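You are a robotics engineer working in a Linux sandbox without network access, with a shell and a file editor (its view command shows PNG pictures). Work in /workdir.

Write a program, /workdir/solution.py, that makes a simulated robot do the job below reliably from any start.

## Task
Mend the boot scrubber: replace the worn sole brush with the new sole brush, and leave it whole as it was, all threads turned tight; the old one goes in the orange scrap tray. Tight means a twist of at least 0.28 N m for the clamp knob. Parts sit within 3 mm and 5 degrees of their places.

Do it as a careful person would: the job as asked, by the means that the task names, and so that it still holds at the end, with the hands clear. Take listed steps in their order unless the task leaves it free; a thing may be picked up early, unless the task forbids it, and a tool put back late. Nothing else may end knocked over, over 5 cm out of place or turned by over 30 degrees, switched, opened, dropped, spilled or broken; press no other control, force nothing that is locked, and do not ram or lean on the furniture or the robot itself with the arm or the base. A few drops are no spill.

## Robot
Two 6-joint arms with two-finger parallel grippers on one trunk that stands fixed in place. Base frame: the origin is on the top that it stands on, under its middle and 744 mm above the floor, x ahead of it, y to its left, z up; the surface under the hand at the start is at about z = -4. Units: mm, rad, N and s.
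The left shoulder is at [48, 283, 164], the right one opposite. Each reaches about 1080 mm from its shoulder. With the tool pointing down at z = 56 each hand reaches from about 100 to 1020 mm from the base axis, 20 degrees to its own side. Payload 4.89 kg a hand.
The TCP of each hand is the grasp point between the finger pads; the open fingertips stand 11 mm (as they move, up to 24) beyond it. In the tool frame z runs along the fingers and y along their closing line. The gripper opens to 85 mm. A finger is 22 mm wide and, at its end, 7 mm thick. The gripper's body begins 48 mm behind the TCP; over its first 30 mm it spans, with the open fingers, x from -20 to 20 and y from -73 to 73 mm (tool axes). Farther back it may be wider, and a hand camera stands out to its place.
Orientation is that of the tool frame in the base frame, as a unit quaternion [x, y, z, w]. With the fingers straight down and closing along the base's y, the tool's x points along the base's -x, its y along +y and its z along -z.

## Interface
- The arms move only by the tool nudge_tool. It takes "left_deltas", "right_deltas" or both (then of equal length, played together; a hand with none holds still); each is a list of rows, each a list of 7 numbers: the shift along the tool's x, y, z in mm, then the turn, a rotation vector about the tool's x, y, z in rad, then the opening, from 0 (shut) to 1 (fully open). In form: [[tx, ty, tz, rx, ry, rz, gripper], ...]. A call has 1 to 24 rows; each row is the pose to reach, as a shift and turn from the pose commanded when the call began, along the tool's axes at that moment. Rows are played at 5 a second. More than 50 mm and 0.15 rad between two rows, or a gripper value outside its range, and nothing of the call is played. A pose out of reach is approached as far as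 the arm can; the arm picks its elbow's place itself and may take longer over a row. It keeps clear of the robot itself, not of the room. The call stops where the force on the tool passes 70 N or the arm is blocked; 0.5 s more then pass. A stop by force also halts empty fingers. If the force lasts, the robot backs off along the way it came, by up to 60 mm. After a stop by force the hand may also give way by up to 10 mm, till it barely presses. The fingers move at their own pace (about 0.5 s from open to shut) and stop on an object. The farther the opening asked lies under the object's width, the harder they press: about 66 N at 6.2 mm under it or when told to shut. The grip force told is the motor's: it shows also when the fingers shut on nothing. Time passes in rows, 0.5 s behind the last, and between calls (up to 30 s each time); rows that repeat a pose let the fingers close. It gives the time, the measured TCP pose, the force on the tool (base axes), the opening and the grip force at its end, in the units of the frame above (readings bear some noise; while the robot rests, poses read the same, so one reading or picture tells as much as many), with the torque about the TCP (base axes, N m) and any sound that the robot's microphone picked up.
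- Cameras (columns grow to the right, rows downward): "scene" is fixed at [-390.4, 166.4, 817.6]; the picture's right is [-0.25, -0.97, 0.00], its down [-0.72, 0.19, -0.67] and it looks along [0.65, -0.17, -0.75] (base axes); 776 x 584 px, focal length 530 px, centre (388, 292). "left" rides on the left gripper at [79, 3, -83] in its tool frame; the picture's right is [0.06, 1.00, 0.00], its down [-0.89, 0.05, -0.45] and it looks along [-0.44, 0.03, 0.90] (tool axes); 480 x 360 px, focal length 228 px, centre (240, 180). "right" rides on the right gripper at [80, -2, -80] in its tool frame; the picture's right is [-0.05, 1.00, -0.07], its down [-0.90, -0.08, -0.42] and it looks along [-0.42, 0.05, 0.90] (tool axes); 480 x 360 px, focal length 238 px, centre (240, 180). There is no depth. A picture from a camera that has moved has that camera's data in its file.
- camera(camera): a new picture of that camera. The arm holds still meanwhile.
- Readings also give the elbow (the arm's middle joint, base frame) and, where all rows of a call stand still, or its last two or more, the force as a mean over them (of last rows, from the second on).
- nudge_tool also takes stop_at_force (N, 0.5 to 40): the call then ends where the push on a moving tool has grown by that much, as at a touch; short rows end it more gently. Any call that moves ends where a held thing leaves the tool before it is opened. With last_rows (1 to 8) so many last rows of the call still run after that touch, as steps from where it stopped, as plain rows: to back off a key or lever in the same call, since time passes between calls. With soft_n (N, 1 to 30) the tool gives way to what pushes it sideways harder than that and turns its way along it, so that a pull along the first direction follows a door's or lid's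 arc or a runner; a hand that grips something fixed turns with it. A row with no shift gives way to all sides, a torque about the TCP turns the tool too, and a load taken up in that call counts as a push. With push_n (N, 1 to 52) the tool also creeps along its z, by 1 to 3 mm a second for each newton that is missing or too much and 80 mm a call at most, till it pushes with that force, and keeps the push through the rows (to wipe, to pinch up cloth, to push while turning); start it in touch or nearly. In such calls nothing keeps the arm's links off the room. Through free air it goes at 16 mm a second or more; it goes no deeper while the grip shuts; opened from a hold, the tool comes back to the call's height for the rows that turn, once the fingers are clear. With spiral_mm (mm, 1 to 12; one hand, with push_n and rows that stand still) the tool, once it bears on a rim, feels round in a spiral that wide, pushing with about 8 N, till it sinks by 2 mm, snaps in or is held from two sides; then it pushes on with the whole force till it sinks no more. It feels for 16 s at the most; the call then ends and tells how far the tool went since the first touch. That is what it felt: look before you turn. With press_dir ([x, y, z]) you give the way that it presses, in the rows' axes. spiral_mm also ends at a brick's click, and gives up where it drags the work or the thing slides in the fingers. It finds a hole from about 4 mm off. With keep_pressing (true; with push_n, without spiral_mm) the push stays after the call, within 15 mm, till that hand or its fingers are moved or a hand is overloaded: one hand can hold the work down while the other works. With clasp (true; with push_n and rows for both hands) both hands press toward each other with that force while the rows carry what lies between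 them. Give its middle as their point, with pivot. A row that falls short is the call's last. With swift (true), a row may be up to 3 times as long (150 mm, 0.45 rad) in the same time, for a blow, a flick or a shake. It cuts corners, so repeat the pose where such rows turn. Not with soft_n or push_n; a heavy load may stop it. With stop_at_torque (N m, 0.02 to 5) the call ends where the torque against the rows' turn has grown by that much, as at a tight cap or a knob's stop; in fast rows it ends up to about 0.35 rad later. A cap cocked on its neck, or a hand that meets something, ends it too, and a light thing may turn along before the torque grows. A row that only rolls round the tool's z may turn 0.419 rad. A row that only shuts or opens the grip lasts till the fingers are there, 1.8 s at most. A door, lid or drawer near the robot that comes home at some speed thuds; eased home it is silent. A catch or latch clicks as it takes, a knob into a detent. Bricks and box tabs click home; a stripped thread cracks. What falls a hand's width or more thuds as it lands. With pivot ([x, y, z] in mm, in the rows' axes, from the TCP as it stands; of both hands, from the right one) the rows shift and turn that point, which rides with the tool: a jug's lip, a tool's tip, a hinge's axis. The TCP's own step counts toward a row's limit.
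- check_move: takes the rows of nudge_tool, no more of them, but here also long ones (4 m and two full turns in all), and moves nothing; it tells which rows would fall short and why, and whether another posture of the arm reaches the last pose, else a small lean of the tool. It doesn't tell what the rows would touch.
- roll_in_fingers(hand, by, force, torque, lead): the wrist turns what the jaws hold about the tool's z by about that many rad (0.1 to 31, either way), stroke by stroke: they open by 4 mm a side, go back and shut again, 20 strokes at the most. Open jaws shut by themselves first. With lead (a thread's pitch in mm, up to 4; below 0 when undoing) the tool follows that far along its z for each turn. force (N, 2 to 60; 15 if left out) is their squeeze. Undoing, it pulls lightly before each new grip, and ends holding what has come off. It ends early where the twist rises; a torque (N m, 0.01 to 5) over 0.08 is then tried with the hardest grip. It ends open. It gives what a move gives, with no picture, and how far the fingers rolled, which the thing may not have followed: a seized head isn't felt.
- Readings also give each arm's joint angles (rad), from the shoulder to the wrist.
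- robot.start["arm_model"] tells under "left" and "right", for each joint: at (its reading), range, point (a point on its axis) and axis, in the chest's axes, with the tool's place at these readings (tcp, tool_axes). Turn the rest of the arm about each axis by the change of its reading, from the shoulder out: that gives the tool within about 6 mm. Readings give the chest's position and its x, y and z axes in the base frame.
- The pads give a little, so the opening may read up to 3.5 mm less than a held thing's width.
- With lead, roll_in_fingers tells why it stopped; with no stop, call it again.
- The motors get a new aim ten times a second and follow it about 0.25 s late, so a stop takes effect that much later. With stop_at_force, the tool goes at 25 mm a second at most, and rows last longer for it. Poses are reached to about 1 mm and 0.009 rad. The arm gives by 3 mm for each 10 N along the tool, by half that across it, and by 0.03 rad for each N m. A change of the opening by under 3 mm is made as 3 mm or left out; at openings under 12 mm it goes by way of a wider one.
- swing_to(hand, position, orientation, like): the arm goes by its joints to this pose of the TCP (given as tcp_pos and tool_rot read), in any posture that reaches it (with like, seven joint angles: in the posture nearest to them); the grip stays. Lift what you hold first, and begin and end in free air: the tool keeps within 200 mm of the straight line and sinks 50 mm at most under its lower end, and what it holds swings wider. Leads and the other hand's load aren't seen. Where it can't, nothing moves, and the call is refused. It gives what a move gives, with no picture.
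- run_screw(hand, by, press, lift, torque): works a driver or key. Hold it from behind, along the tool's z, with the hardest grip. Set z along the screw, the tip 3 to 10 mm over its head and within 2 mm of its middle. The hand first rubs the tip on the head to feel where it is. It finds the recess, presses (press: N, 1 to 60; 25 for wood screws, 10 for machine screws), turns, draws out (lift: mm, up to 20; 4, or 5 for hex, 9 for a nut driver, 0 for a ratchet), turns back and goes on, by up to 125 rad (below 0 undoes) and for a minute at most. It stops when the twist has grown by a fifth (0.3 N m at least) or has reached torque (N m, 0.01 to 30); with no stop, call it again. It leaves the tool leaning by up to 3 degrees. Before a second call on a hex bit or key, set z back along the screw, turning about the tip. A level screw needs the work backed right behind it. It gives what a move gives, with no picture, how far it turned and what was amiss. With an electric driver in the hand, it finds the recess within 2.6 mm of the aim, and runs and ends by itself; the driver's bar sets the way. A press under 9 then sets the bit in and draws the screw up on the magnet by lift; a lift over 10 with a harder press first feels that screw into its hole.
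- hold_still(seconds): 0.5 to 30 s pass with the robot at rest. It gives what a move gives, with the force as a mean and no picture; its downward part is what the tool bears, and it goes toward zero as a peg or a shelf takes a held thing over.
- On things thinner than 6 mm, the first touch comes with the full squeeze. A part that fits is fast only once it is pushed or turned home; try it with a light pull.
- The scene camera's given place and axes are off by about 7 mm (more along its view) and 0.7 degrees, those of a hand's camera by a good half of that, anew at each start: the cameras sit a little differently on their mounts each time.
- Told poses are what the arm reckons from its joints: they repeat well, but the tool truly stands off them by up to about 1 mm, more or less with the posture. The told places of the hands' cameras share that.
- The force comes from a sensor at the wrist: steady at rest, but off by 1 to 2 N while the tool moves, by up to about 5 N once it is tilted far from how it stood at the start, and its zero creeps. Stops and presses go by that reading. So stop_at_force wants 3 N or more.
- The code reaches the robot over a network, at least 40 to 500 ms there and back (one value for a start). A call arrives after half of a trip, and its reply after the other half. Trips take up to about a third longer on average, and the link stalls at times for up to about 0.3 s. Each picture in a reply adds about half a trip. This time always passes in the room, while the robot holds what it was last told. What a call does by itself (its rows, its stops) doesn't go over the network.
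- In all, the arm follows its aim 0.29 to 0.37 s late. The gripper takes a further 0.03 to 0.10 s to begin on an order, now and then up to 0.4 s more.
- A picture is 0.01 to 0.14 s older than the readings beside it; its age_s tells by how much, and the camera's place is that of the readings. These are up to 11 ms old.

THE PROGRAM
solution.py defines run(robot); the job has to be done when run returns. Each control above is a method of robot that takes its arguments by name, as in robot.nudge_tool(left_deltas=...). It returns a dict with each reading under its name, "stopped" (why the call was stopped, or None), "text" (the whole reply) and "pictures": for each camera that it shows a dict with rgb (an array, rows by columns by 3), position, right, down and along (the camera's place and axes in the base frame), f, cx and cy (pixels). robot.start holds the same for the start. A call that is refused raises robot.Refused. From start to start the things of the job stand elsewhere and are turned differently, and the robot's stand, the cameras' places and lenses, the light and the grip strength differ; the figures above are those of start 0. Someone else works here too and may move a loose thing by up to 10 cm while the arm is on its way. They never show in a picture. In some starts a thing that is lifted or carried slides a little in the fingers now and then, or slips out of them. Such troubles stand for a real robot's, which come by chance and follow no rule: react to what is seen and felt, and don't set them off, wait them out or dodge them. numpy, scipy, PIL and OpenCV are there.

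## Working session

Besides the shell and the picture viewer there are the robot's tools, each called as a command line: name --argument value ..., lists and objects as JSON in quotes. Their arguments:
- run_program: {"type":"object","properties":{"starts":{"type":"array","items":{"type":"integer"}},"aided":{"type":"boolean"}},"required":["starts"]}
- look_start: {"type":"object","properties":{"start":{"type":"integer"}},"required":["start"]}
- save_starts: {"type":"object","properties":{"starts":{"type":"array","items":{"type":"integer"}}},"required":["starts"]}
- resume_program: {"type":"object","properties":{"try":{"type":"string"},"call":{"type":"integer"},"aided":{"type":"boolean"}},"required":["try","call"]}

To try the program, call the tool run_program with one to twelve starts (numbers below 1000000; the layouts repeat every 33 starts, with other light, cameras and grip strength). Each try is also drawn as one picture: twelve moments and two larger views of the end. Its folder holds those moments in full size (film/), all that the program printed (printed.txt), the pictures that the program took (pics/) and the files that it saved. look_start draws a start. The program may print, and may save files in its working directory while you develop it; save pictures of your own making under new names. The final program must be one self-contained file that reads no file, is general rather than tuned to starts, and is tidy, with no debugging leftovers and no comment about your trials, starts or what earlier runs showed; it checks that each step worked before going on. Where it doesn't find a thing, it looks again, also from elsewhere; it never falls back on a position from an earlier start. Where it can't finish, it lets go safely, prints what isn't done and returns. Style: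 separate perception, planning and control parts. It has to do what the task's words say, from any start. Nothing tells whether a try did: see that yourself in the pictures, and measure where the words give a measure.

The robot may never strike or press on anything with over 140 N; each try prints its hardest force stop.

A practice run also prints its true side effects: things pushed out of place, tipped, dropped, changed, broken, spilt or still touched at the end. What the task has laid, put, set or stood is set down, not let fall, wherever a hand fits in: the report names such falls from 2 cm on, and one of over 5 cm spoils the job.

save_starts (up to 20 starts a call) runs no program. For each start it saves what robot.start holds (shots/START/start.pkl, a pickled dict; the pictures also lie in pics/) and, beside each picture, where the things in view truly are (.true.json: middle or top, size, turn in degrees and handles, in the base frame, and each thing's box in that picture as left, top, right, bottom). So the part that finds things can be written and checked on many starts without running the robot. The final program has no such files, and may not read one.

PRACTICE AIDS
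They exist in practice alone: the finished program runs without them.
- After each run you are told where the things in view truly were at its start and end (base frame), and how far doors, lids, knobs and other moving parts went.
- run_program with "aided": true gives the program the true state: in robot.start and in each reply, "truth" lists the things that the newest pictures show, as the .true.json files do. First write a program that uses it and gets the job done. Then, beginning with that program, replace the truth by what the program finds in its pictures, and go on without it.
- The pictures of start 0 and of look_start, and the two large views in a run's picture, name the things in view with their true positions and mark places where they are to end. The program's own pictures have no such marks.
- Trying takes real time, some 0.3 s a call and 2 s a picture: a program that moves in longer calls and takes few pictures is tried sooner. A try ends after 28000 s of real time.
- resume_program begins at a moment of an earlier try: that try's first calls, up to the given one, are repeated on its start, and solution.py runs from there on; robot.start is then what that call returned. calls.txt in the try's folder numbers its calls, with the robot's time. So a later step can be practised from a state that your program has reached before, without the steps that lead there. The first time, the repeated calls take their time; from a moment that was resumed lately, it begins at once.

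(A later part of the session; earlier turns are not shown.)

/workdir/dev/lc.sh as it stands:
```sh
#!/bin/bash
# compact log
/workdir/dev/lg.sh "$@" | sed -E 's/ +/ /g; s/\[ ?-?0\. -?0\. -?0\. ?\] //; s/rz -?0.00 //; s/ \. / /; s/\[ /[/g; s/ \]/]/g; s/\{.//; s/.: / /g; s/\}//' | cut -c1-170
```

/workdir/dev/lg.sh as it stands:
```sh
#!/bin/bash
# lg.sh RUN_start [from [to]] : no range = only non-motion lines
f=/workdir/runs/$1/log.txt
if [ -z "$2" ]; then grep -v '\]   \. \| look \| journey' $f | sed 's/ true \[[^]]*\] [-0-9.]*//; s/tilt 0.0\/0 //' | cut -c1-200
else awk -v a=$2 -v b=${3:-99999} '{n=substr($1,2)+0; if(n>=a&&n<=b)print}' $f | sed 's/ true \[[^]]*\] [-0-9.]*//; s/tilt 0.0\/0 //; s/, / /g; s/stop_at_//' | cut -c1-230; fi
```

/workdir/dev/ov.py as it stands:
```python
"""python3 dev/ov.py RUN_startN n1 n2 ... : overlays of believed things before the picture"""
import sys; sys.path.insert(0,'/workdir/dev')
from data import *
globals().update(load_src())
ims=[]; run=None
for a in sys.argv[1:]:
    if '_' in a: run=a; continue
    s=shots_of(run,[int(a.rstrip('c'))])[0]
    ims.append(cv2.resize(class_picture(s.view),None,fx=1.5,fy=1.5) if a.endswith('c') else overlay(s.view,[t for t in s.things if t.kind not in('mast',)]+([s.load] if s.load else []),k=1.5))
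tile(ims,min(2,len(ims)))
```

```bash
cd /workdir; dev/lc.sh 040_start1018 222 280 | grep -v journey | grep -v "look " | cut -c1-160
```

```text
[222 543s] l 10 [-99.5 335.5 -161.3] rz 0.98 g 44 -> [355.5 360.2 399.6] F [0.4 -0.9 0.7] T [0.15 0.03 -0.02] w 43.3 0.0 
[223 545s] r 8 [118.6 -105.8 190.7] rz 0.98 g 85 -> [376.4 -517.3 210.5] F [0.3 -0.9 -0.3] T [0.13 0.06 0.01] w 85.3 0.1 
[224 545s] track True side brush at [376.4 -500.6 36.4] yaw 90.2 tilt 0.0 sup 0.94 78
[225 548s] r 4 [-0.5 -0.4 106.6] g 50 -> [376.8 -517.9 103.7] F [0.0 -0.7 0.4] T [0.12 -0.01 0.0] w 49.1 0.0 
[226 550s] r 4 [-0. 0. 19.6] g 50 force 7 -> [377.0 -518.0 84.3] F [0.3 -1.0 0.0] T [0.13 0.07 0.01] w 49.1 0.0 
[227 550s] track True side brush at [377.2 -500.9 36.4] yaw 90.3 tilt 0.0 sup 0.95 115
[228 554s] r 2 g 0 -> [376.9 -517.9 84.4] F [0.13 -0.69 0.34] T [0.09 -0.01 0.04] w 36.8 38.0 
[229 556s] r 5 [-0. 0. -125.] g 0 -> [376.2 -517.6 209.3] F [0.2 -1.0 -3.0] T [0.15 0.01 0.0] w 36.8 37.9 
[230 556s] held side brush at [376.2 -500.7 161.4] yaw 90.3 tilt 0.3
[231 559s] r 9 [125.2 341.8 -28.4] rz 0.01 g 0 -> [249.9 -177.0 237.0] F [0.7 -1.1 -2.6] T [0.15 0.11 0.0] w 36.8 37.4 
[232 559s] held side brush at [250.2 -160.2 189.] yaw 89.3 tilt 0.4
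[232 559s] assembly None base at [250.2 -74.4 59.3] yaw -90.8 tilt 0.0 len 279.7 sup 0.84 103
[232 559s] track True base at [250.2 -74.4 59.3] yaw -90.8 tilt 0.0 sup 0.84 103
[233 562s] r 1 [1.1 1.4 19.7] g 0 -> [248.8 -175.4 217.4] F [1.0 -0.8 -2.0] T [0.1 0.12 0.0] w 36.8 37.9 
[234 565s] r 8 [0. -0. 15.] g 0 force 10.5 -> [249.1 -174.9 207.5] F [0.5 -1.0 -2.3] T [0.14 0.07 0.0] w 36.8 37.5 stopped 8 (right) F changed by as much as was
[235 573s] r 2 g 0 push_n 12.5 'spiral_mm 6 -> [250.6 -176.5 132.7] F [0.13 -0.97 1.75] T [0.13 0.04 0.0] w 36.8 37.2 stopped 2 (right hand it sank and bears ag
[236 574s] r 3 [0.1 0.4 12.] g 0 force 12.5 -> [250.8 -176.3 132.7] F [0.4 -1.1 -2.1] T [0.14 0.03 0.0] w 36.8 37.9 stopped 3 (right) F changed by as much as wa
[237 580s] r 2 g 0 push_n 12.5 'spiral_mm 6 -> [249.6 -177.7 132.9] F [0.63 -1.13 6.12] T [0.13 0.06 0.02] w 36.8 37.6 stopped 2 (right hand it sank and bears a
[237 580s] PRINT Trying agai the side brush did not go into its place.
[238 585s] r 21 [-0.6 -0.6 -104.9] g 0 force 30 -> [249.3 -178.1 237.8] F [0.3 -0.8 -2.8] T [0.09 0.06 -0.01] w 36.8 37.6 
[239 587s] r 4 [-0.1 -0.1 -20.] g 0 force 30 -> [249.5 -177.4 258.0] F [0.5 -1.4 -2.7] T [0.16 0.06 -0.02] w 36.8 37.4 
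[240 589s] l 1 [1.3 -1.2 -0.5] g 44 -> [353.7 360.4 400.3] F [0.5 -0.4 0.2] T [0.08 0.06 -0.01] w 43.3 0.1 
[241 592s] r 13 [-71.9 -195.3 50.1] rz -1.59 g 0 -> [317.1 -374.6 209.5] F [0.4 -0.7 -2.5] T [0.1 0.03 0.0] w 36.8 37.6 
[242 592s] held side brush at [300. -374.5 161.6] yaw 179.6 tilt 0.1
[243 594s] r 3 [0.3 0.1 80.2] rz -0.01 g 0 -> [316.9 -375.1 129.1] F [0.5 -0.7 -2.1] T [0.13 0.02 0.02] w 36.8 37.8 
[244 597s] r 8 [0. 0. 37.] g 0 force 10.5 -> [316.7 -375.2 92.3] F [0.2 -1.1 -2.1] T [0.18 0.01 0.01] w 36.8 37.6 
[245 599s] r 9 [0. 0. 18.] g 0 force 8.5 -> [317.0 -375.1 84.3] F [0.1 -0.8 -2.1] T [0.15 -0.03 0.02] w 36.8 37.4 stopped 7 (right) F changed by as much as was 
[246 601s] r 2 g 44 -> [317.0 -375.1 84.4] F [0.0 -0.73 -0.28] T [0.13 -0.03 0.03] w 43.3 0.1 
[247 603s] r 5 [0. 0. -125.] g 44 -> [316.5 -375.3 209.6] F [0.4 -1.1 -0.7] T [0.18 0.08 -0.01] w 43.3 0.1 
[248 603s] track True side brush at [300.1 -375.3 36.4] yaw -179.9 tilt 0.0 sup 0.93 80
[249 608s] r 16 [-13.1 41.2 -2.8] rz 2.07 g 85 -> [276.0 -362.3 212.5] F [0.6 -1.5 -0.7] T [0.24 0.09 0.03] w 85.3 0.0 
[251 613s] r 16 [-41.2 -23.9 6.2] rz -2.08 g 85 -> [300.6 -403.2 212.3] F [0.1 -0.4 -0.2] T [0.07 0.03 -0.01] w 85.3 0.0 
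[253 619s] r 21 [-35. 0.1 7.2] rz 2.16 g 85 -> [299.6 -367.5 210.1] F [0.6 -1.3 -0.4] T [0.2 0.05 -0.01] w 85.3 0.0 
[254 622s] r 10 [9.6 17. -3.] rz 1.04 g 85 -> [301.2 -347.8 211.4] F [0.4 -1.7 -0.3] T [0.24 0.06 -0.01] w 85.3 0.0 
[255 622s] identify True 3 side brush at [299.9 -376.7 36.4] yaw -179.9 tilt 0.0 sup 0.93 228 13.6s
[255 622s] PLAN side brush ('right' array([0. 0. 86.5]) 'cost 0' 'to' array([248.9 -175.7 26.2])) 0.4s
[256 638s] r 2 [-27.7 17. 7.] rz -0.03 g 85 -> [316.8 -376.9 209.6] F [0.4 -0.5 -0.6] T [0.09 0.05 0.01] w 85.3 0.1 
[257 638s] track True side brush at [300.2 -377.9 36.4] yaw -179.9 tilt 0.0 sup 0.93 78
[258 640s] r 4 [-0.9 0.9 105.7] rz 0.01 g 50 -> [317.5 -377.9 103.8] F [0.2 -0.8 -0.1] T [0.11 0.02 0.01] w 50.0 0.1 
[259 642s] r 4 [-0. -0. 19.6] g 50 force 7 -> [317.8 -377.7 84.3] F [0.2 -1.0 0.0] T [0.17 0.03 0.0] w 50.0 0.0 
[260 642s] track True side brush at [300.2 -379.1 36.4] yaw -179.7 tilt 0.0 sup 0.94 113
[261 646s] r 2 g 0 -> [317.7 -377.6 84.4] F [-0.08 -0.86 0.51] T [0.41 0.16 0.06] w 36.8 37.8 
[262 648s] r 5 [0. 0. -125.] g 0 -> [317.2 -377.7 208.7] F [0.3 -1.1 -2.7] T [0.2 0.06 -0.01] w 36.8 37.5 
[263 648s] held side brush at [300.2 -377.7 160.8] yaw -180.0 tilt 0.2
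[264 654s] r 21 [116.6 -17.8 -17.2] rz -2.67 g 0 -> [300.3 -261.4 226.6] F [0.2 -1.1 -2.7] T [0.19 0.05 -0.01] w 36.8 37.6 
[265 658s] r 16 [-53.2 83.9 -11.2] rz -2.03 g 0 -> [250.1 -175.2 237.7] F [0.3 -1.1 -2.5] T [0.16 0.05 0.03] w 36.8 37.5 
[266 658s] held side brush at [250.3 -158.2 189.8] yaw 88.9 tilt 0.2
[266 658s] assembly None base at [250.3 -75.5 59.3] yaw -90.7 tilt 0.0 len 279.7 sup 0.86 100
[266 658s] track True base at [250.3 -75.5 59.3] yaw -90.7 tilt 0.0 sup 0.86 100
[267 661s] r 1 [-1. 1.6 20.5] rz -0.01 g 0 -> [248.2 -177.6 217.5] F [0.5 -1.0 -2.1] T [0.15 0.06 0.03] w 36.8 37.7 
[268 662s] r 1 [0.8 -0.8 0.3] g 0 -> [249.1 -176.2 216.8] F [0.1 -0.9 -2.2] T [0.11 0.01 0.01] w 36.8 37.8 
[269 663s] r 1 [-0.1 0.6 -0.4] g 0 -> [249.0 -177.2 217.0] F [0.1 -0.8 -2.1] T [0.11 0.01 0.01] w 36.8 38.0 
[270 666s] r 8 [0. 0. 15.] g 0 force 10.5 -> [249.0 -177.6 202.3] F [-0.9 -1.0 -2.3] T [0.02 0.17 0.0] w 36.8 37.3 
[271 670s] r 17 [0. 0. 81.5] g 0 force 12.5 -> [249.1 -177.3 121.0] F [-4.8 -2.9 -0.7] T [0.09 0.21 0.01] w 36.8 38.0 
[272 672s] r 8 [0. 0. 16.] g 0 force 10.5 -> [248.6 -177.2 113.0] F [-2.3 -1.0 -2.2] T [0.03 0.16 0.03] w 36.8 37.6 stopped 7 (right) F changed by as much as wa
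[273 674s] r 2 g 44 -> [248.6 -177.2 113.1] F [0.37 -0.79 -0.33] T [0.07 0.1 0.03] w 43.3 0.1 
[274 676s] r 5 [-0. -0.2 -125.] g 44 -> [249.4 -177.2 238.1] F [0.0 -0.9 -0.6] T [0.14 0.01 0.01] w 43.3 0.0 
[275 676s] assembly None base at [250.4 -75.7 59.3] yaw -90.8 tilt 0.0 len 279.7 sup 0.97 109
[275 676s] track True side brush at [249. -159.8 64.8] yaw 89.2 tilt 0.0 sup 1.00 70
[275 676s] PLAN knob ('left' array([0. 0. 28.4]) 'cost 0' 'to' array([251.7 25.6 110.4])) 0.3s
[276 683s] r 17 [108. 181.3 -162.4] rz 2.14 g 44 -> [354.8 -359.9 399.9] F [-0.1 -0.6 -0.6] T [0.09 0.01 0.0] w 43.3 0.0 
[277 686s] l 13 [-320.6 -126.3 323.8] rz -0.21 g 85 -> [423.6 23.7 75.8] F [-0.1 0.4 0.7] T [-0.04 -0.04 -0.01] w 85.3 0.1 
[278 686s] track False knob at [425.9 23.5 9.4] yaw -74.7 tilt 0.0 sup 0.00 44
[278 686s] PRINT Trying agai the knob is not where it was.
[279 688s] l 2 g 85 -> [423.7 23.7 75.7] F [-0.12 0.42 0.88] T [-0.03 -0.06 -0.01] w 85.3 0.0 
[280 693s] l 21 [0.5 0. -105.] g 85 force 30 -> [423.3 23.8 180.7] F [-0.1 0.3 -0.1] T [-0.02 -0.02 -0.01] w 85.3 0.1 
```

```bash
cd /workdir; dev/lc.sh 040_start1022 207 232 | grep -E "track|ident|PRINT|stopped" | cut -c1-160; dev/lc.sh 040_start1018 278 296 | grep -E "track|ident|PRINT" | cut -c1-160; ls runs/040_start1016 runs/040_start1016/film
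```

```text
[207 531s] track True frame at [268.6 -69.1 42.1] yaw -81.3 tilt 0.0 sup 1.00 216
[210 540s] track True side brush at [175.8 174.7 38.8] yaw -89.8 tilt 0.0 sup 0.92 80
[212 545s] l 4 [0. 0. 19.7] g 50 force 7 -> [176.2 191.6 97.5] F [0.7 0.5 1.6] T [-0.07 0.05 0.01] w 50.4 0.3 stopped 4 (left) F changed by as much as was asked
[212 545s] PRINT Trying agai the fingers met something on their way to the side brush.
[223 570s] identify True 3 side brush at [223.3 192.1 38.8] yaw -87.9 tilt 0.0 sup 0.86 223 7.2s
[225 582s] track True side brush at [223.2 191.9 38.8] yaw -88.4 tilt 0.0 sup 0.91 57
[230 590s] track True side brush at [224.2 192.2 38.8] yaw -87.6 tilt 0.0 sup 0.92 80
[278 686s] track False knob at [425.9 23.5 9.4] yaw -74.7 tilt 0.0 sup 0.00 44
[278 686s] PRINT Trying agai the knob is not where it was.
[290 712s] identify True 3 knob at [474.1 60.2 9.4] yaw -78.8 tilt 0.0 sup 0.91 101 3.1s
[292 719s] track True knob at [475.2 59.1 9.4] yaw -79.4 tilt 0.0 sup 0.65 43
[295 723s] track False knob at [475.2 59.1 9.4] yaw -79.4 tilt 0.0 sup 0.35 57
runs/040_start1016:
calls.txt
film
film.png
log.txt
pics
printed.txt
solution.py
views.pkl

runs/040_start1016/film:
00_0s.png
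01_46s.png
02_89s.png
03_123s.png
04_158s.png
05_205s.png
06_278s.png
07_350s.png
08_435s.png
09_551s.png
10_684s.png
11_824s.png
```

View /workdir/runs/040_start1016/film.png

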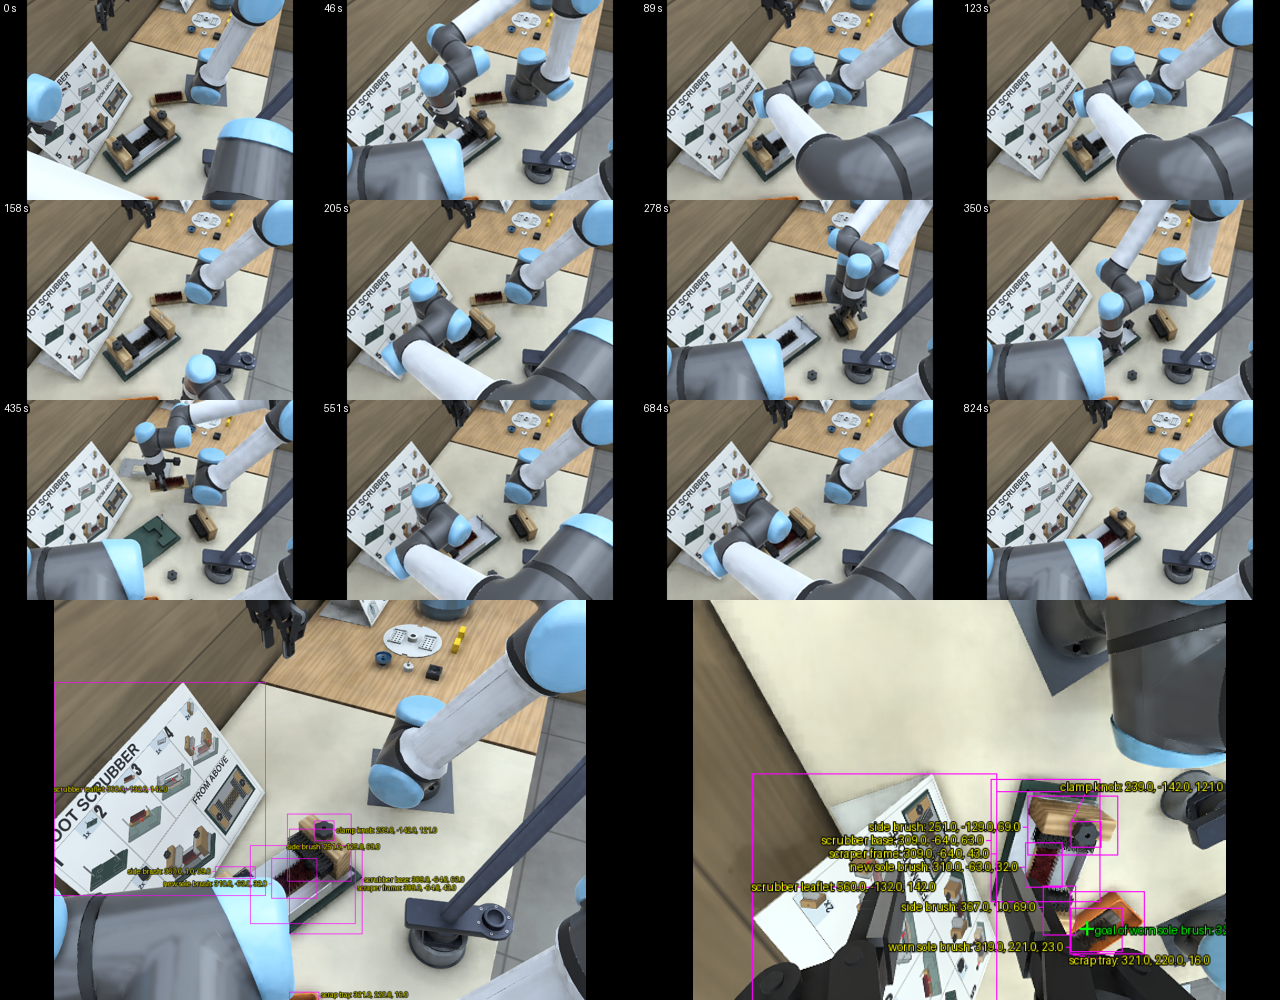

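```bash
cd /workdir; dev/lc.sh 040_start1016 290 340 | grep -E "track|ident|PRINT|look" | cut -c1-150; n=$(dev/lc.sh 040_start1016 290 340 | grep "look" | sed -E 's/\[([0-9]+) .*/\1/'); python3 dev/ov.py 040_start1016 $(echo $n | awk '{print $1, $NF}')
```

```text
[292 704s] PRINT A clamp knob is tightened to 0.60 N m.
[295 708s] look left
[295 708s] track True knob at [379.9 14.5 123.6] yaw -167.9 tilt 0.0 sup 0.82 36
[297 714s] look left
[297 714s] track True knob at [98.9 151.7 11.9] yaw -103.1 tilt 0.0 sup 0.89 47
[300 718s] look left
[300 718s] track True knob at [98.9 151.7 11.9] yaw -103.1 tilt 0.0 sup 0.43 62
[303 722s] look left
[305 725s] look left
[305 725s] track True base at [309.6 -64.2 63.5] yaw -131.7 tilt 0.0 sup 1.00 49
[329 807s] PRINT A clamp knob is tightened to 0.60 N m.
[332 811s] look left
[332 811s] track True knob at [239.6 -142.7 123.] yaw -145.6 tilt 0.0 sup 0.95 51
```

View /workdir/view/a.png

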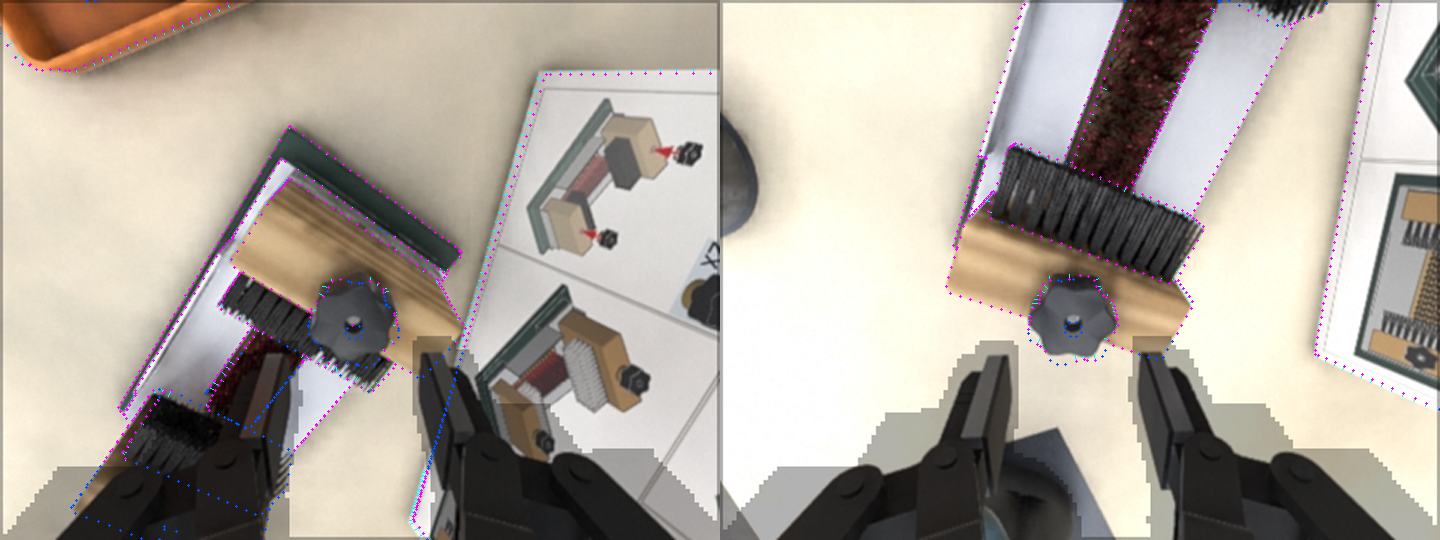

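```bash
cd /workdir; sed -n 125,199p src/a_geometry.py; cat src/c_perception.py
```

```text
    def placed(self, frame, scale=1.0):
        return replace(self, frame=frame @ pose(self.frame[:3, 3] * scale, self.frame[:3, :3]), half=self.half * scale)

    def local(self, points):
        return (points - self.frame[:3, 3]) @ self.frame[:3, :3]

    def lattice(self, spacing):
        """Points spread over the surface."""
        axes = [np.linspace(-1, 1, int(np.ceil(2 * h / spacing)) + 1 + self.round) for h in self.half]
        points = np.stack(np.meshgrid(*axes), -1).reshape(-1, 3)
        points = points[np.abs(points).max(1) > 0.999]
        if self.round:
            points[:, :2] /= np.maximum(np.linalg.norm(points[:, :2], axis=1, keepdims=True), 1)
        return apply(self.frame, points * self.half)

    def distance(self, points):
        local = self.local(points)
        excess = np.abs(local) - self.half
        if self.round:
            excess = np.stack([np.hypot(local[..., 0], local[..., 1]) - self.half[0], excess[..., 2]], -1)
        return np.linalg.norm(np.maximum(excess, 0), axis=-1) + np.minimum(excess.max(-1), 0)

    def entry(self, eye, rays):
        """How far along each ray from the eye the solid begins; infinite where the ray misses it."""
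        origin, rays = self.local(eye), rays @ self.frame[:3, :3] + 1e-12
        low, high = (-self.half - origin) / rays, (self.half - origin) / rays
        enter, leave = np.minimum(low, high).max(-1), np.maximum(low, high).min(-1)
        if self.round:
            speed = (rays[..., :2] ** 2).sum(-1)
            middle = -(rays[..., :2] @ origin[:2]) / speed
            chord = np.sqrt(np.maximum(middle ** 2 - (origin[:2] @ origin[:2] - self.half[0] ** 2) / speed, 0))
            enter, leave = np.maximum(enter, middle - chord), np.minimum(leave, middle + chord)
        return np.where((enter < leave) & (enter > 0), enter, np.inf)

    def edges(self, eye, spacing):
        """Points along the edges and the outline as seen from the eye, and the way these run there."""
        points, ways = [], []

        def add_line(middle, axis):
            count = max(1, round(2 * self.half[axis] / spacing))
            way = np.eye(3)[axis]
            points.append(middle + np.outer((np.arange(count) + 0.5) / count * 2 - 1, way * self.half[axis]))
            ways.append(np.tile(way, (count, 1)))

        if self.round:
            radius, (x, y, _) = self.half[0], self.local(eye)
            angles = np.linspace(0, 2 * np.pi, max(8, round(2 * np.pi * radius / spacing)), endpoint=False)
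            ring = np.outer(np.cos(angles), X) + np.outer(np.sin(angles), Y)
            for sign in (-1, 1):
                points.append(radius * ring + sign * self.half[2] * Z)
                ways.append(np.cross(Z, ring))
                if np.hypot(x, y) > radius:
                    angle = np.arctan2(y, x) + sign * np.arccos(radius / np.hypot(x, y))
                    add_line(radius * (np.cos(angle) * X + np.sin(angle) * Y), 2)
        else:
            for axis, first, second in itertools.product(range(3), (-1, 1), (-1, 1)):
                add_line(np.roll([0, first, second], axis) * self.half, axis)
        return apply(self.frame, np.concatenate(points)), np.concatenate(ways) @ self.frame[:3, :3].T


def box(colour, xs, ys, zs):
    """A box from its spans; a single number is a span to both sides."""
    spans = np.array([(-span, span) if np.isscalar(span) else span for span in (xs, ys, zs)], float)
    return Solid(pose(spans.mean(1)), np.abs(spans[:, 1] - spans[:, 0]) / 2, colour)


def cylinder(colour, x, y, radius, zs):
    return replace(box(colour, (x - radius, x + radius), (y - radius, y + radius), zs), round=True)


def mirrored(solids, axis):
    """The solids together with their mirror images."""
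    return solids + [replace(solid, frame=pose(solid.frame[:3, 3] * (1 - 2 * axis))) for solid in solids]


# =============================================================================
# Perception
# =============================================================================

# Each colour against the table's, as logarithms of brightness, red over green
# and green over blue: first the usual values, then how widely they vary.
COLOURS = {
    "table": ((-0.05, 0.0, 0.0), (0.22, 0.018, 0.018)),
    "steel": ((0.05, -0.042, -0.105), (0.24, 0.025, 0.038)),
    "grey": ((-0.85, -0.05, -0.1), (0.3, 0.04, 0.055)),
    "black": ((-1.6, 0.0, -0.03), (0.4, 0.05, 0.06)),
    "worn": ((-0.9, 0.03, 0.03), (0.25, 0.035, 0.045)),
    "green": ((-0.95, -0.22, -0.03), (0.3, 0.055, 0.04)),
    "orange": ((-0.4, 0.5, 0.48), (0.27, 0.11, 0.15)),
    "red": ((-1.5, 0.52, 0.08), (0.45, 0.2, 0.12)),
    "wood": ((-0.22, 0.13, 0.21), (0.28, 0.045, 0.06)),
    "paper": ((0.2, -0.028, -0.06), (0.2, 0.018, 0.028)),
}
COLOUR_INDEX = {name: index for index, name in enumerate(COLOURS)}
COLOUR_INDEX.update(bristle=COLOUR_INDEX["black"], robot=COLOUR_INDEX["black"], brass=COLOUR_INDEX["wood"])
DARK = np.isin(list(COLOURS), ("grey", "black", "worn"))
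KINSHIP = np.float32(np.maximum(np.eye(len(COLOURS)), 0.7 * np.outer(DARK, DARK)))
SHARPNESS = {"bristle": 0.03, "red": 0.03, "brass": 0.03, "robot": 0.0}
TONES = np.array([[1 / 3, 1 / 3, 1 / 3], [1, -1, 0], [0, 1, -1]], np.float32)


def colour_shares(image, table_colour):
    """For every colour, how likely each pixel is to show it.  The light can make one dark colour look like another."""
    smooth = cv2.GaussianBlur(image, (0, 0), 0.9)
    logs, burnt = np.log(smooth / table_colour + 0.06).astype(np.float32), smooth > 249
    odds = []
    for usual, spread in COLOURS.values():
        excess = logs - np.linalg.solve(TONES, np.float32(usual))
        excess = np.where(burnt, np.maximum.reduce(cv2.split(excess))[..., None], excess)
        misfit = cv2.transform(excess, TONES / np.float32(spread)[:, None])
        odds.append((1 + np.einsum("ijk,ijk->ij", misfit, misfit) / 6) ** -4.5 / np.float32(np.prod(spread)))
    *odds, paper = odds
    total = sum(odds) + 1.0
    # Paper is so like steel and the table that it must not take from their shares.
    return np.tensordot(KINSHIP, [*(odds / total), (paper + odds[COLOUR_INDEX["steel"]]) / (paper + total)], 1)


def colours_of(solids):
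    """The index of each solid's colour, followed by the table's."""
    return np.array([COLOUR_INDEX[solid.colour] for solid in solids] + [COLOUR_INDEX["table"]])


def blocked(eye, rays, spheres, reach=np.inf):
    """Which of the rays from the eye meet one of the spheres within the reach."""
    offsets = spheres[:, :3] - eye
    room = (offsets ** 2).sum(1) - spheres[:, 3] ** 2
    along = rays @ offsets[room > 0].T
    return ((along > np.sqrt(room[room > 0])) & (along < np.asarray(reach)[..., None])).any(-1)


def cast(solids, eye, rays):
    """How far each ray gets, and the index of the solid that it meets (-1 for none)."""
    entries = np.array([np.full(rays.shape[:-1], 1e9)] + [solid.entry(eye, rays) for solid in solids])
    return entries.min(0), entries.argmin(0) - 1


@dataclass(eq=False)
class Lens:
    """What has been learnt about a hand camera: the table's colour in it, and its error of place."""
    table_colour: np.ndarray = field(default_factory=lambda: np.full(3, 200.0))
    error: np.ndarray = field(default_factory=lambda: np.zeros(6))

    def learn_table(self, views):
        """Take the commonest bright tint on the ground before the robot for the table's."""
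        ground = grid(np.arange(80, 480, 6), np.arange(-400, 400, 6), 0)
        pixels = np.concatenate([view.read(view.blurred, view.project(ground))[view.sees(ground)] for view in views])
        pixels = pixels[(pixels.min(1) > 100) & (pixels.max(1) < 250)]
        if len(pixels) < 100:
            raise Trouble("a hand camera does not show the table")
        tints = np.log(pixels) @ TONES[1:].T
        counts, *bins = np.histogram2d(*tints.T, bins=100, range=[(-0.5, 0.5)] * 2)
        peak = np.unravel_index(ndimage.gaussian_filter(counts, 1).argmax(), counts.shape)
        commonest = [edges[index] + 0.005 for edges, index in zip(bins, peak)]
        self.table_colour = np.median(pixels[np.linalg.norm(tints - commonest, axis=1) < 0.025], 0)

    def exposed(self, pixels):
        """The table's colour at the exposure that these pixels have."""
        offsets = np.log((pixels + 1) / self.table_colour) @ TONES[1:].T
        table = (np.linalg.norm(offsets, axis=1) < 0.025) & (pixels.max(1) > 125)
        if table.mean() < 0.03:
            return self.table_colour
        return self.table_colour * np.percentile(pixels[table].mean(1), 55) / self.table_colour.mean()


class View:
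    """One picture of a hand camera, with the robot's own body masked out."""

    def __init__(self, picture, lens, tool, opening, body):
        axes = np.column_stack([picture[name] for name in ("right", "down", "along")])
        self.told = pose(picture["position"], Rotation.from_matrix(axes).as_matrix())
        self.focal, self.centre = picture["f"], np.array([picture["cx"], picture["cy"]]) - 0.5
        self.lens, self.tool, self.opening = lens, tool, opening
        self.image = np.asarray(picture["rgb"], np.float32)
        self.blurred = cv2.blur(self.image, (5, 5))
        rows, columns = self.image.shape[:2]
        rays = self.rays(np.stack(np.meshgrid(np.arange(1, columns, 3), np.arange(1, rows, 3)), -1))
        gripper = [replace(solid, half=solid.half + 2).placed(tool) for solid in gripper_solids(opening)]
        clear = ~blocked(self.eye, rays, body) & (cast(gripper, self.eye, rays)[1] < 0)
        self.clear = np.pad(cv2.resize(np.float32(clear), (columns, rows))[2:-2, 2:-2] > 0.9, 2)

    @cached_property
    def shares(self):
        return colour_shares(self.image, self.lens.exposed(self.blurred[::3, ::3][self.clear[::3, ::3]]))

    @property
    def camera(self):
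        return self.told @ pose(self.lens.error[:3], turn(self.lens.error[3:]))

    @property
    def eye(self):
        return self.camera[:3, 3]

    def project(self, points):
        local = apply(inverse(self.camera), points)
        return self.centre + self.focal * local[..., :2] / np.maximum(local[..., 2:], 1e-3)

    def rays(self, pixels):
        flat = (pixels - self.centre) / self.focal
        return unit(np.concatenate([flat, np.ones_like(flat[..., :1])], -1)) @ self.camera[:3, :3].T

    def read(self, layers, pixels, index=None):
        """The values at the nearest pixels of a map, or of the indexed ones among several."""
        columns = np.clip(pixels[..., 0] + 0.5, 0, self.clear.shape[1] - 1).astype(int)
        rows = np.clip(pixels[..., 1] + 0.5, 0, self.clear.shape[0] - 1).astype(int)
        return layers[rows, columns] if index is None else layers[index, rows, columns]

    def sees(self, points, solids=()):
        """Which points are in the picture, hidden neither by the robot nor by the solids."""
        offsets = points - self.eye
        free = cast(solids, self.eye, unit(offsets))[0] > np.linalg.norm(offsets, axis=-1) - 0.6
        return free & self.read(self.clear, self.project(points))


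class Outline:
    """The places in a view where a thing's colour should give way to another."""

    def __init__(self, view, thing, others, spacing=5.0):
        self.view, self.masked = view, thing.kind != "fingers"
        eye, own = view.eye, thing.solids()
        solids = own + [solid for other in others for solid in other.solids()]
        stride = spacing * np.linalg.norm(thing.frame[:3, 3] - eye) / view.focal
        edges = [solid.edges(eye, stride) for solid in own]
        points, ways = (np.concatenate(part) for part in zip(*edges))
        source = np.repeat(np.arange(len(own)), [len(edge[0]) for edge in edges])
        pixels = view.project(points)
        normals = unit(view.project(points + ways) - pixels)[:, ::-1] * [1, -1]
        reach, met = cast(solids, eye, view.rays(pixels + np.reshape([0, -0.7, 0.7], (3, 1, 1)) * normals))
        colours = colours_of(solids)
        sharpness = np.array([SHARPNESS.get(solid.colour, 1.0) for solid in own])[source]
        flipped = met[2] == source
        inner, outer = colours[source], colours[np.where(flipped, met[1], met[2])]
        keep = (flipped != (met[1] == source)) & (inner != outer) & (sharpness > 0)
        keep &= reach[0] > np.linalg.norm(points - eye, axis=1) - 0.6
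        self.points, self.normals = points[keep], np.where(flipped[:, None], -normals, normals)[keep]
        self.inner, self.outer, self.sharpness = inner[keep], outer[keep], sharpness[keep]

    def contrast(self, pixels, gap):
        """How well the colours to both sides of the pixels agree (up to 1), and where they can be seen."""
        view, inside, outside = self.view, pixels - gap * self.normals, pixels + gap * self.normals
        seen = view.read(view.clear, inside) & view.read(view.clear, outside) | (not self.masked)
        inner, outer = (view.read(view.shares, inside, colour) - view.read(view.shares, outside, colour)
                        for colour in (self.inner, self.outer))
        return (0.7 * inner - 0.3 * outer) * seen, seen

    def measure(self, reach):
        """How many pixels out along its normal each edge really lies, and how much that counts."""
        steps = np.arange(-reach - 2, reach + 2.1, 0.5)
        pixels = self.view.project(self.points) + steps[:, None, None] * self.normals
        along = self.normals[:, ::-1] * [1, -1]
        profile = sum(cv2.remap(self.view.image, np.float32(pixels + k * along), None, cv2.INTER_LINEAR)
                      for k in (-1.5, 0, 1.5)) / 3
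        slope = np.linalg.norm(ndimage.gaussian_filter1d(profile, 1.0, axis=0, order=1), axis=-1)
        contrast = np.maximum(self.contrast(pixels, 2.0)[0], 0)
        best = (contrast * np.sqrt(slope) * np.exp(-0.3 * (steps[:, None] / reach) ** 2))[4:-4].argmax(0) + 4
        window, each = best + np.arange(-3, 4)[:, None], np.arange(len(best))
        peak = np.maximum(slope[window, each] - 0.5 * slope[window, each].max(0), 1e-6)
        return (steps[window] * peak).sum(0) / peak.sum(0), np.clip(2.5 * contrast[best, each] - 0.25, 0, 1)


def support(views, thing, others):
    """The share of a thing's visible outline that the views bear out, and how many samples say so."""
    borne = seen = 0
    for view in views:
        outline = Outline(view, thing, others)
        if len(outline.points):
            telling = np.maximum(outline.sharpness, 0.3) * (1 - KINSHIP[outline.inner, outline.outer])
            visible = outline.contrast(view.project(outline.points), 2.0)[1] * telling
            borne, seen = borne + outline.measure(2)[1] @ visible, seen + visible.sum()
    return borne / max(seen, 1), seen


def merit(views, thing, others):
    """How strongly the views speak for a thing; not above zero if they don't."""
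    share, count = support(views, thing, others)
    return (share - 0.5) * count - 6


def coverage(views, thing, others):
    """How many more pixels have the colour that they should with the thing than without it."""
    own, rest = thing.solids(), [solid for other in others for solid in other.solids()]
    total = 0.0
    for view in views:
        corners = np.clip(view.project(thing.points(1e3)), 0, view.clear.shape[::-1])
        pixels = grid(*(np.arange(low, high, 3) for low, high in zip(corners.min(0), corners.max(0))), 0)[..., :2]
        (near, front), (far, behind) = (cast(solids, view.eye, view.rays(pixels)) for solids in (own, rest))
        gain = (view.read(view.shares, pixels, colours_of(own)[front])
                - view.read(view.shares, pixels, colours_of(rest)[behind]))
        total += 9 * gain[(near < far) & view.read(view.clear, pixels)].sum()
    return total


@dataclass
class Freedom:
    """How far some things may be off, together: in shift, turn, size and stretch along y, about a pivot."""
    things: list
    pivot: np.ndarray
    shift: tuple
    spin: tuple
    size: float = 0.0
    stretch: float = 0.0

    def __post_init__(self):
        self.spread = np.array([*self.shift, *self.spin, self.size, self.stretch], float)
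        self.change = np.zeros(8)

    def motion(self, points):
        """How the points move for each of the eight ways, per unit of its spread."""
        axes, arms = self.pivot[:3, :3].T, points - self.pivot[:3, 3]
        return np.stack([*(axis + 0 * arms for axis in axes), *(np.cross(axis, arms) for axis in axes),
                         arms, np.outer(arms @ axes[1], axes[1])], -1) * self.spread

    def move(self, step):
        self.change += step
        shift, spin, (size, stretch) = np.split(step * self.spread, (3, 6))
        moved = self.pivot @ pose(shift, turn(spin))
        for thing in self.things:
            local = inverse(self.pivot) @ thing.frame
            thing.frame = moved @ shifted(local, local[:3, 3] * size)
            thing.scale, thing.stretch = thing.scale * (1 + size), thing.stretch + stretch
        self.pivot = moved


LENS_SPREAD = np.array([2.5, 2.5, 4.0, 0.006, 0.006, 0.006])


def refine(views, freedoms, others=(), reaches=(8, 5, 3, 2, 2), calibrate=False):
    """Move the things till their outlines lie on the edges in the views; if asked, correct the cameras too."""
    things = list(dict.fromkeys(thing for freedom in freedoms for thing in freedom.things))
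    scenery = things + [other for other in others if other not in things]
    lenses = list(dict.fromkeys(view.lens for view in views)) if calibrate else []
    for reach in reaches:
        known = np.concatenate([freedom.change for freedom in freedoms] + [lens.error / LENS_SPREAD for lens in lenses])
        rows, offsets, weights = [np.zeros((0, len(known)))], [[]], [[]]
        for view in views:
            fingers = [Thing("fingers", view.tool)] * (calibrate and view.opening > FULL_OPENING - 1)
            for thing in things + fingers:
                outline = Outline(view, thing, [other for other in scenery if other is not thing])
                if not len(outline.points):
                    continue
                local = apply(inverse(view.camera), outline.points)
                inward = -(outline.normals * local[:, :2]).sum(1) / local[:, 2]
                in_camera = view.focal / local[:, 2:] * np.column_stack([outline.normals, inward])
                in_base = in_camera @ view.camera[:3, :3].T
                by_lens = np.hstack([-in_camera, np.cross(in_camera, local)]) * LENS_SPREAD
                by_things = [np.einsum("ni,nij->nj", in_base, free.motion(outline.points)) * (thing in free.things)
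                             for free in freedoms]
                rows.append(np.hstack(by_things + [by_lens * (lens is view.lens) for lens in lenses]))
                offset, weight = outline.measure(reach)
                offsets.append(offset)
                weights.append(weight * outline.sharpness)
        rows, offsets, weights = np.concatenate(rows), np.concatenate(offsets), np.concatenate(weights)
        step = np.zeros(len(known))
        for tolerance in np.geomspace(reach, reach / 4, 6):
            trust = weights / (1 + ((offsets - rows @ step) / tolerance) ** 2)
            step = np.linalg.solve(rows.T * trust @ rows + np.eye(len(known)), rows.T @ (trust * offsets) - known)
        for index, freedom in enumerate(freedoms):
            freedom.move(step[8 * index:8 * index + 8])
        for lens, part in zip(lenses, step[8 * len(freedoms):].reshape(-1, 6)):
            lens.error = lens.error + part * LENS_SPREAD
```

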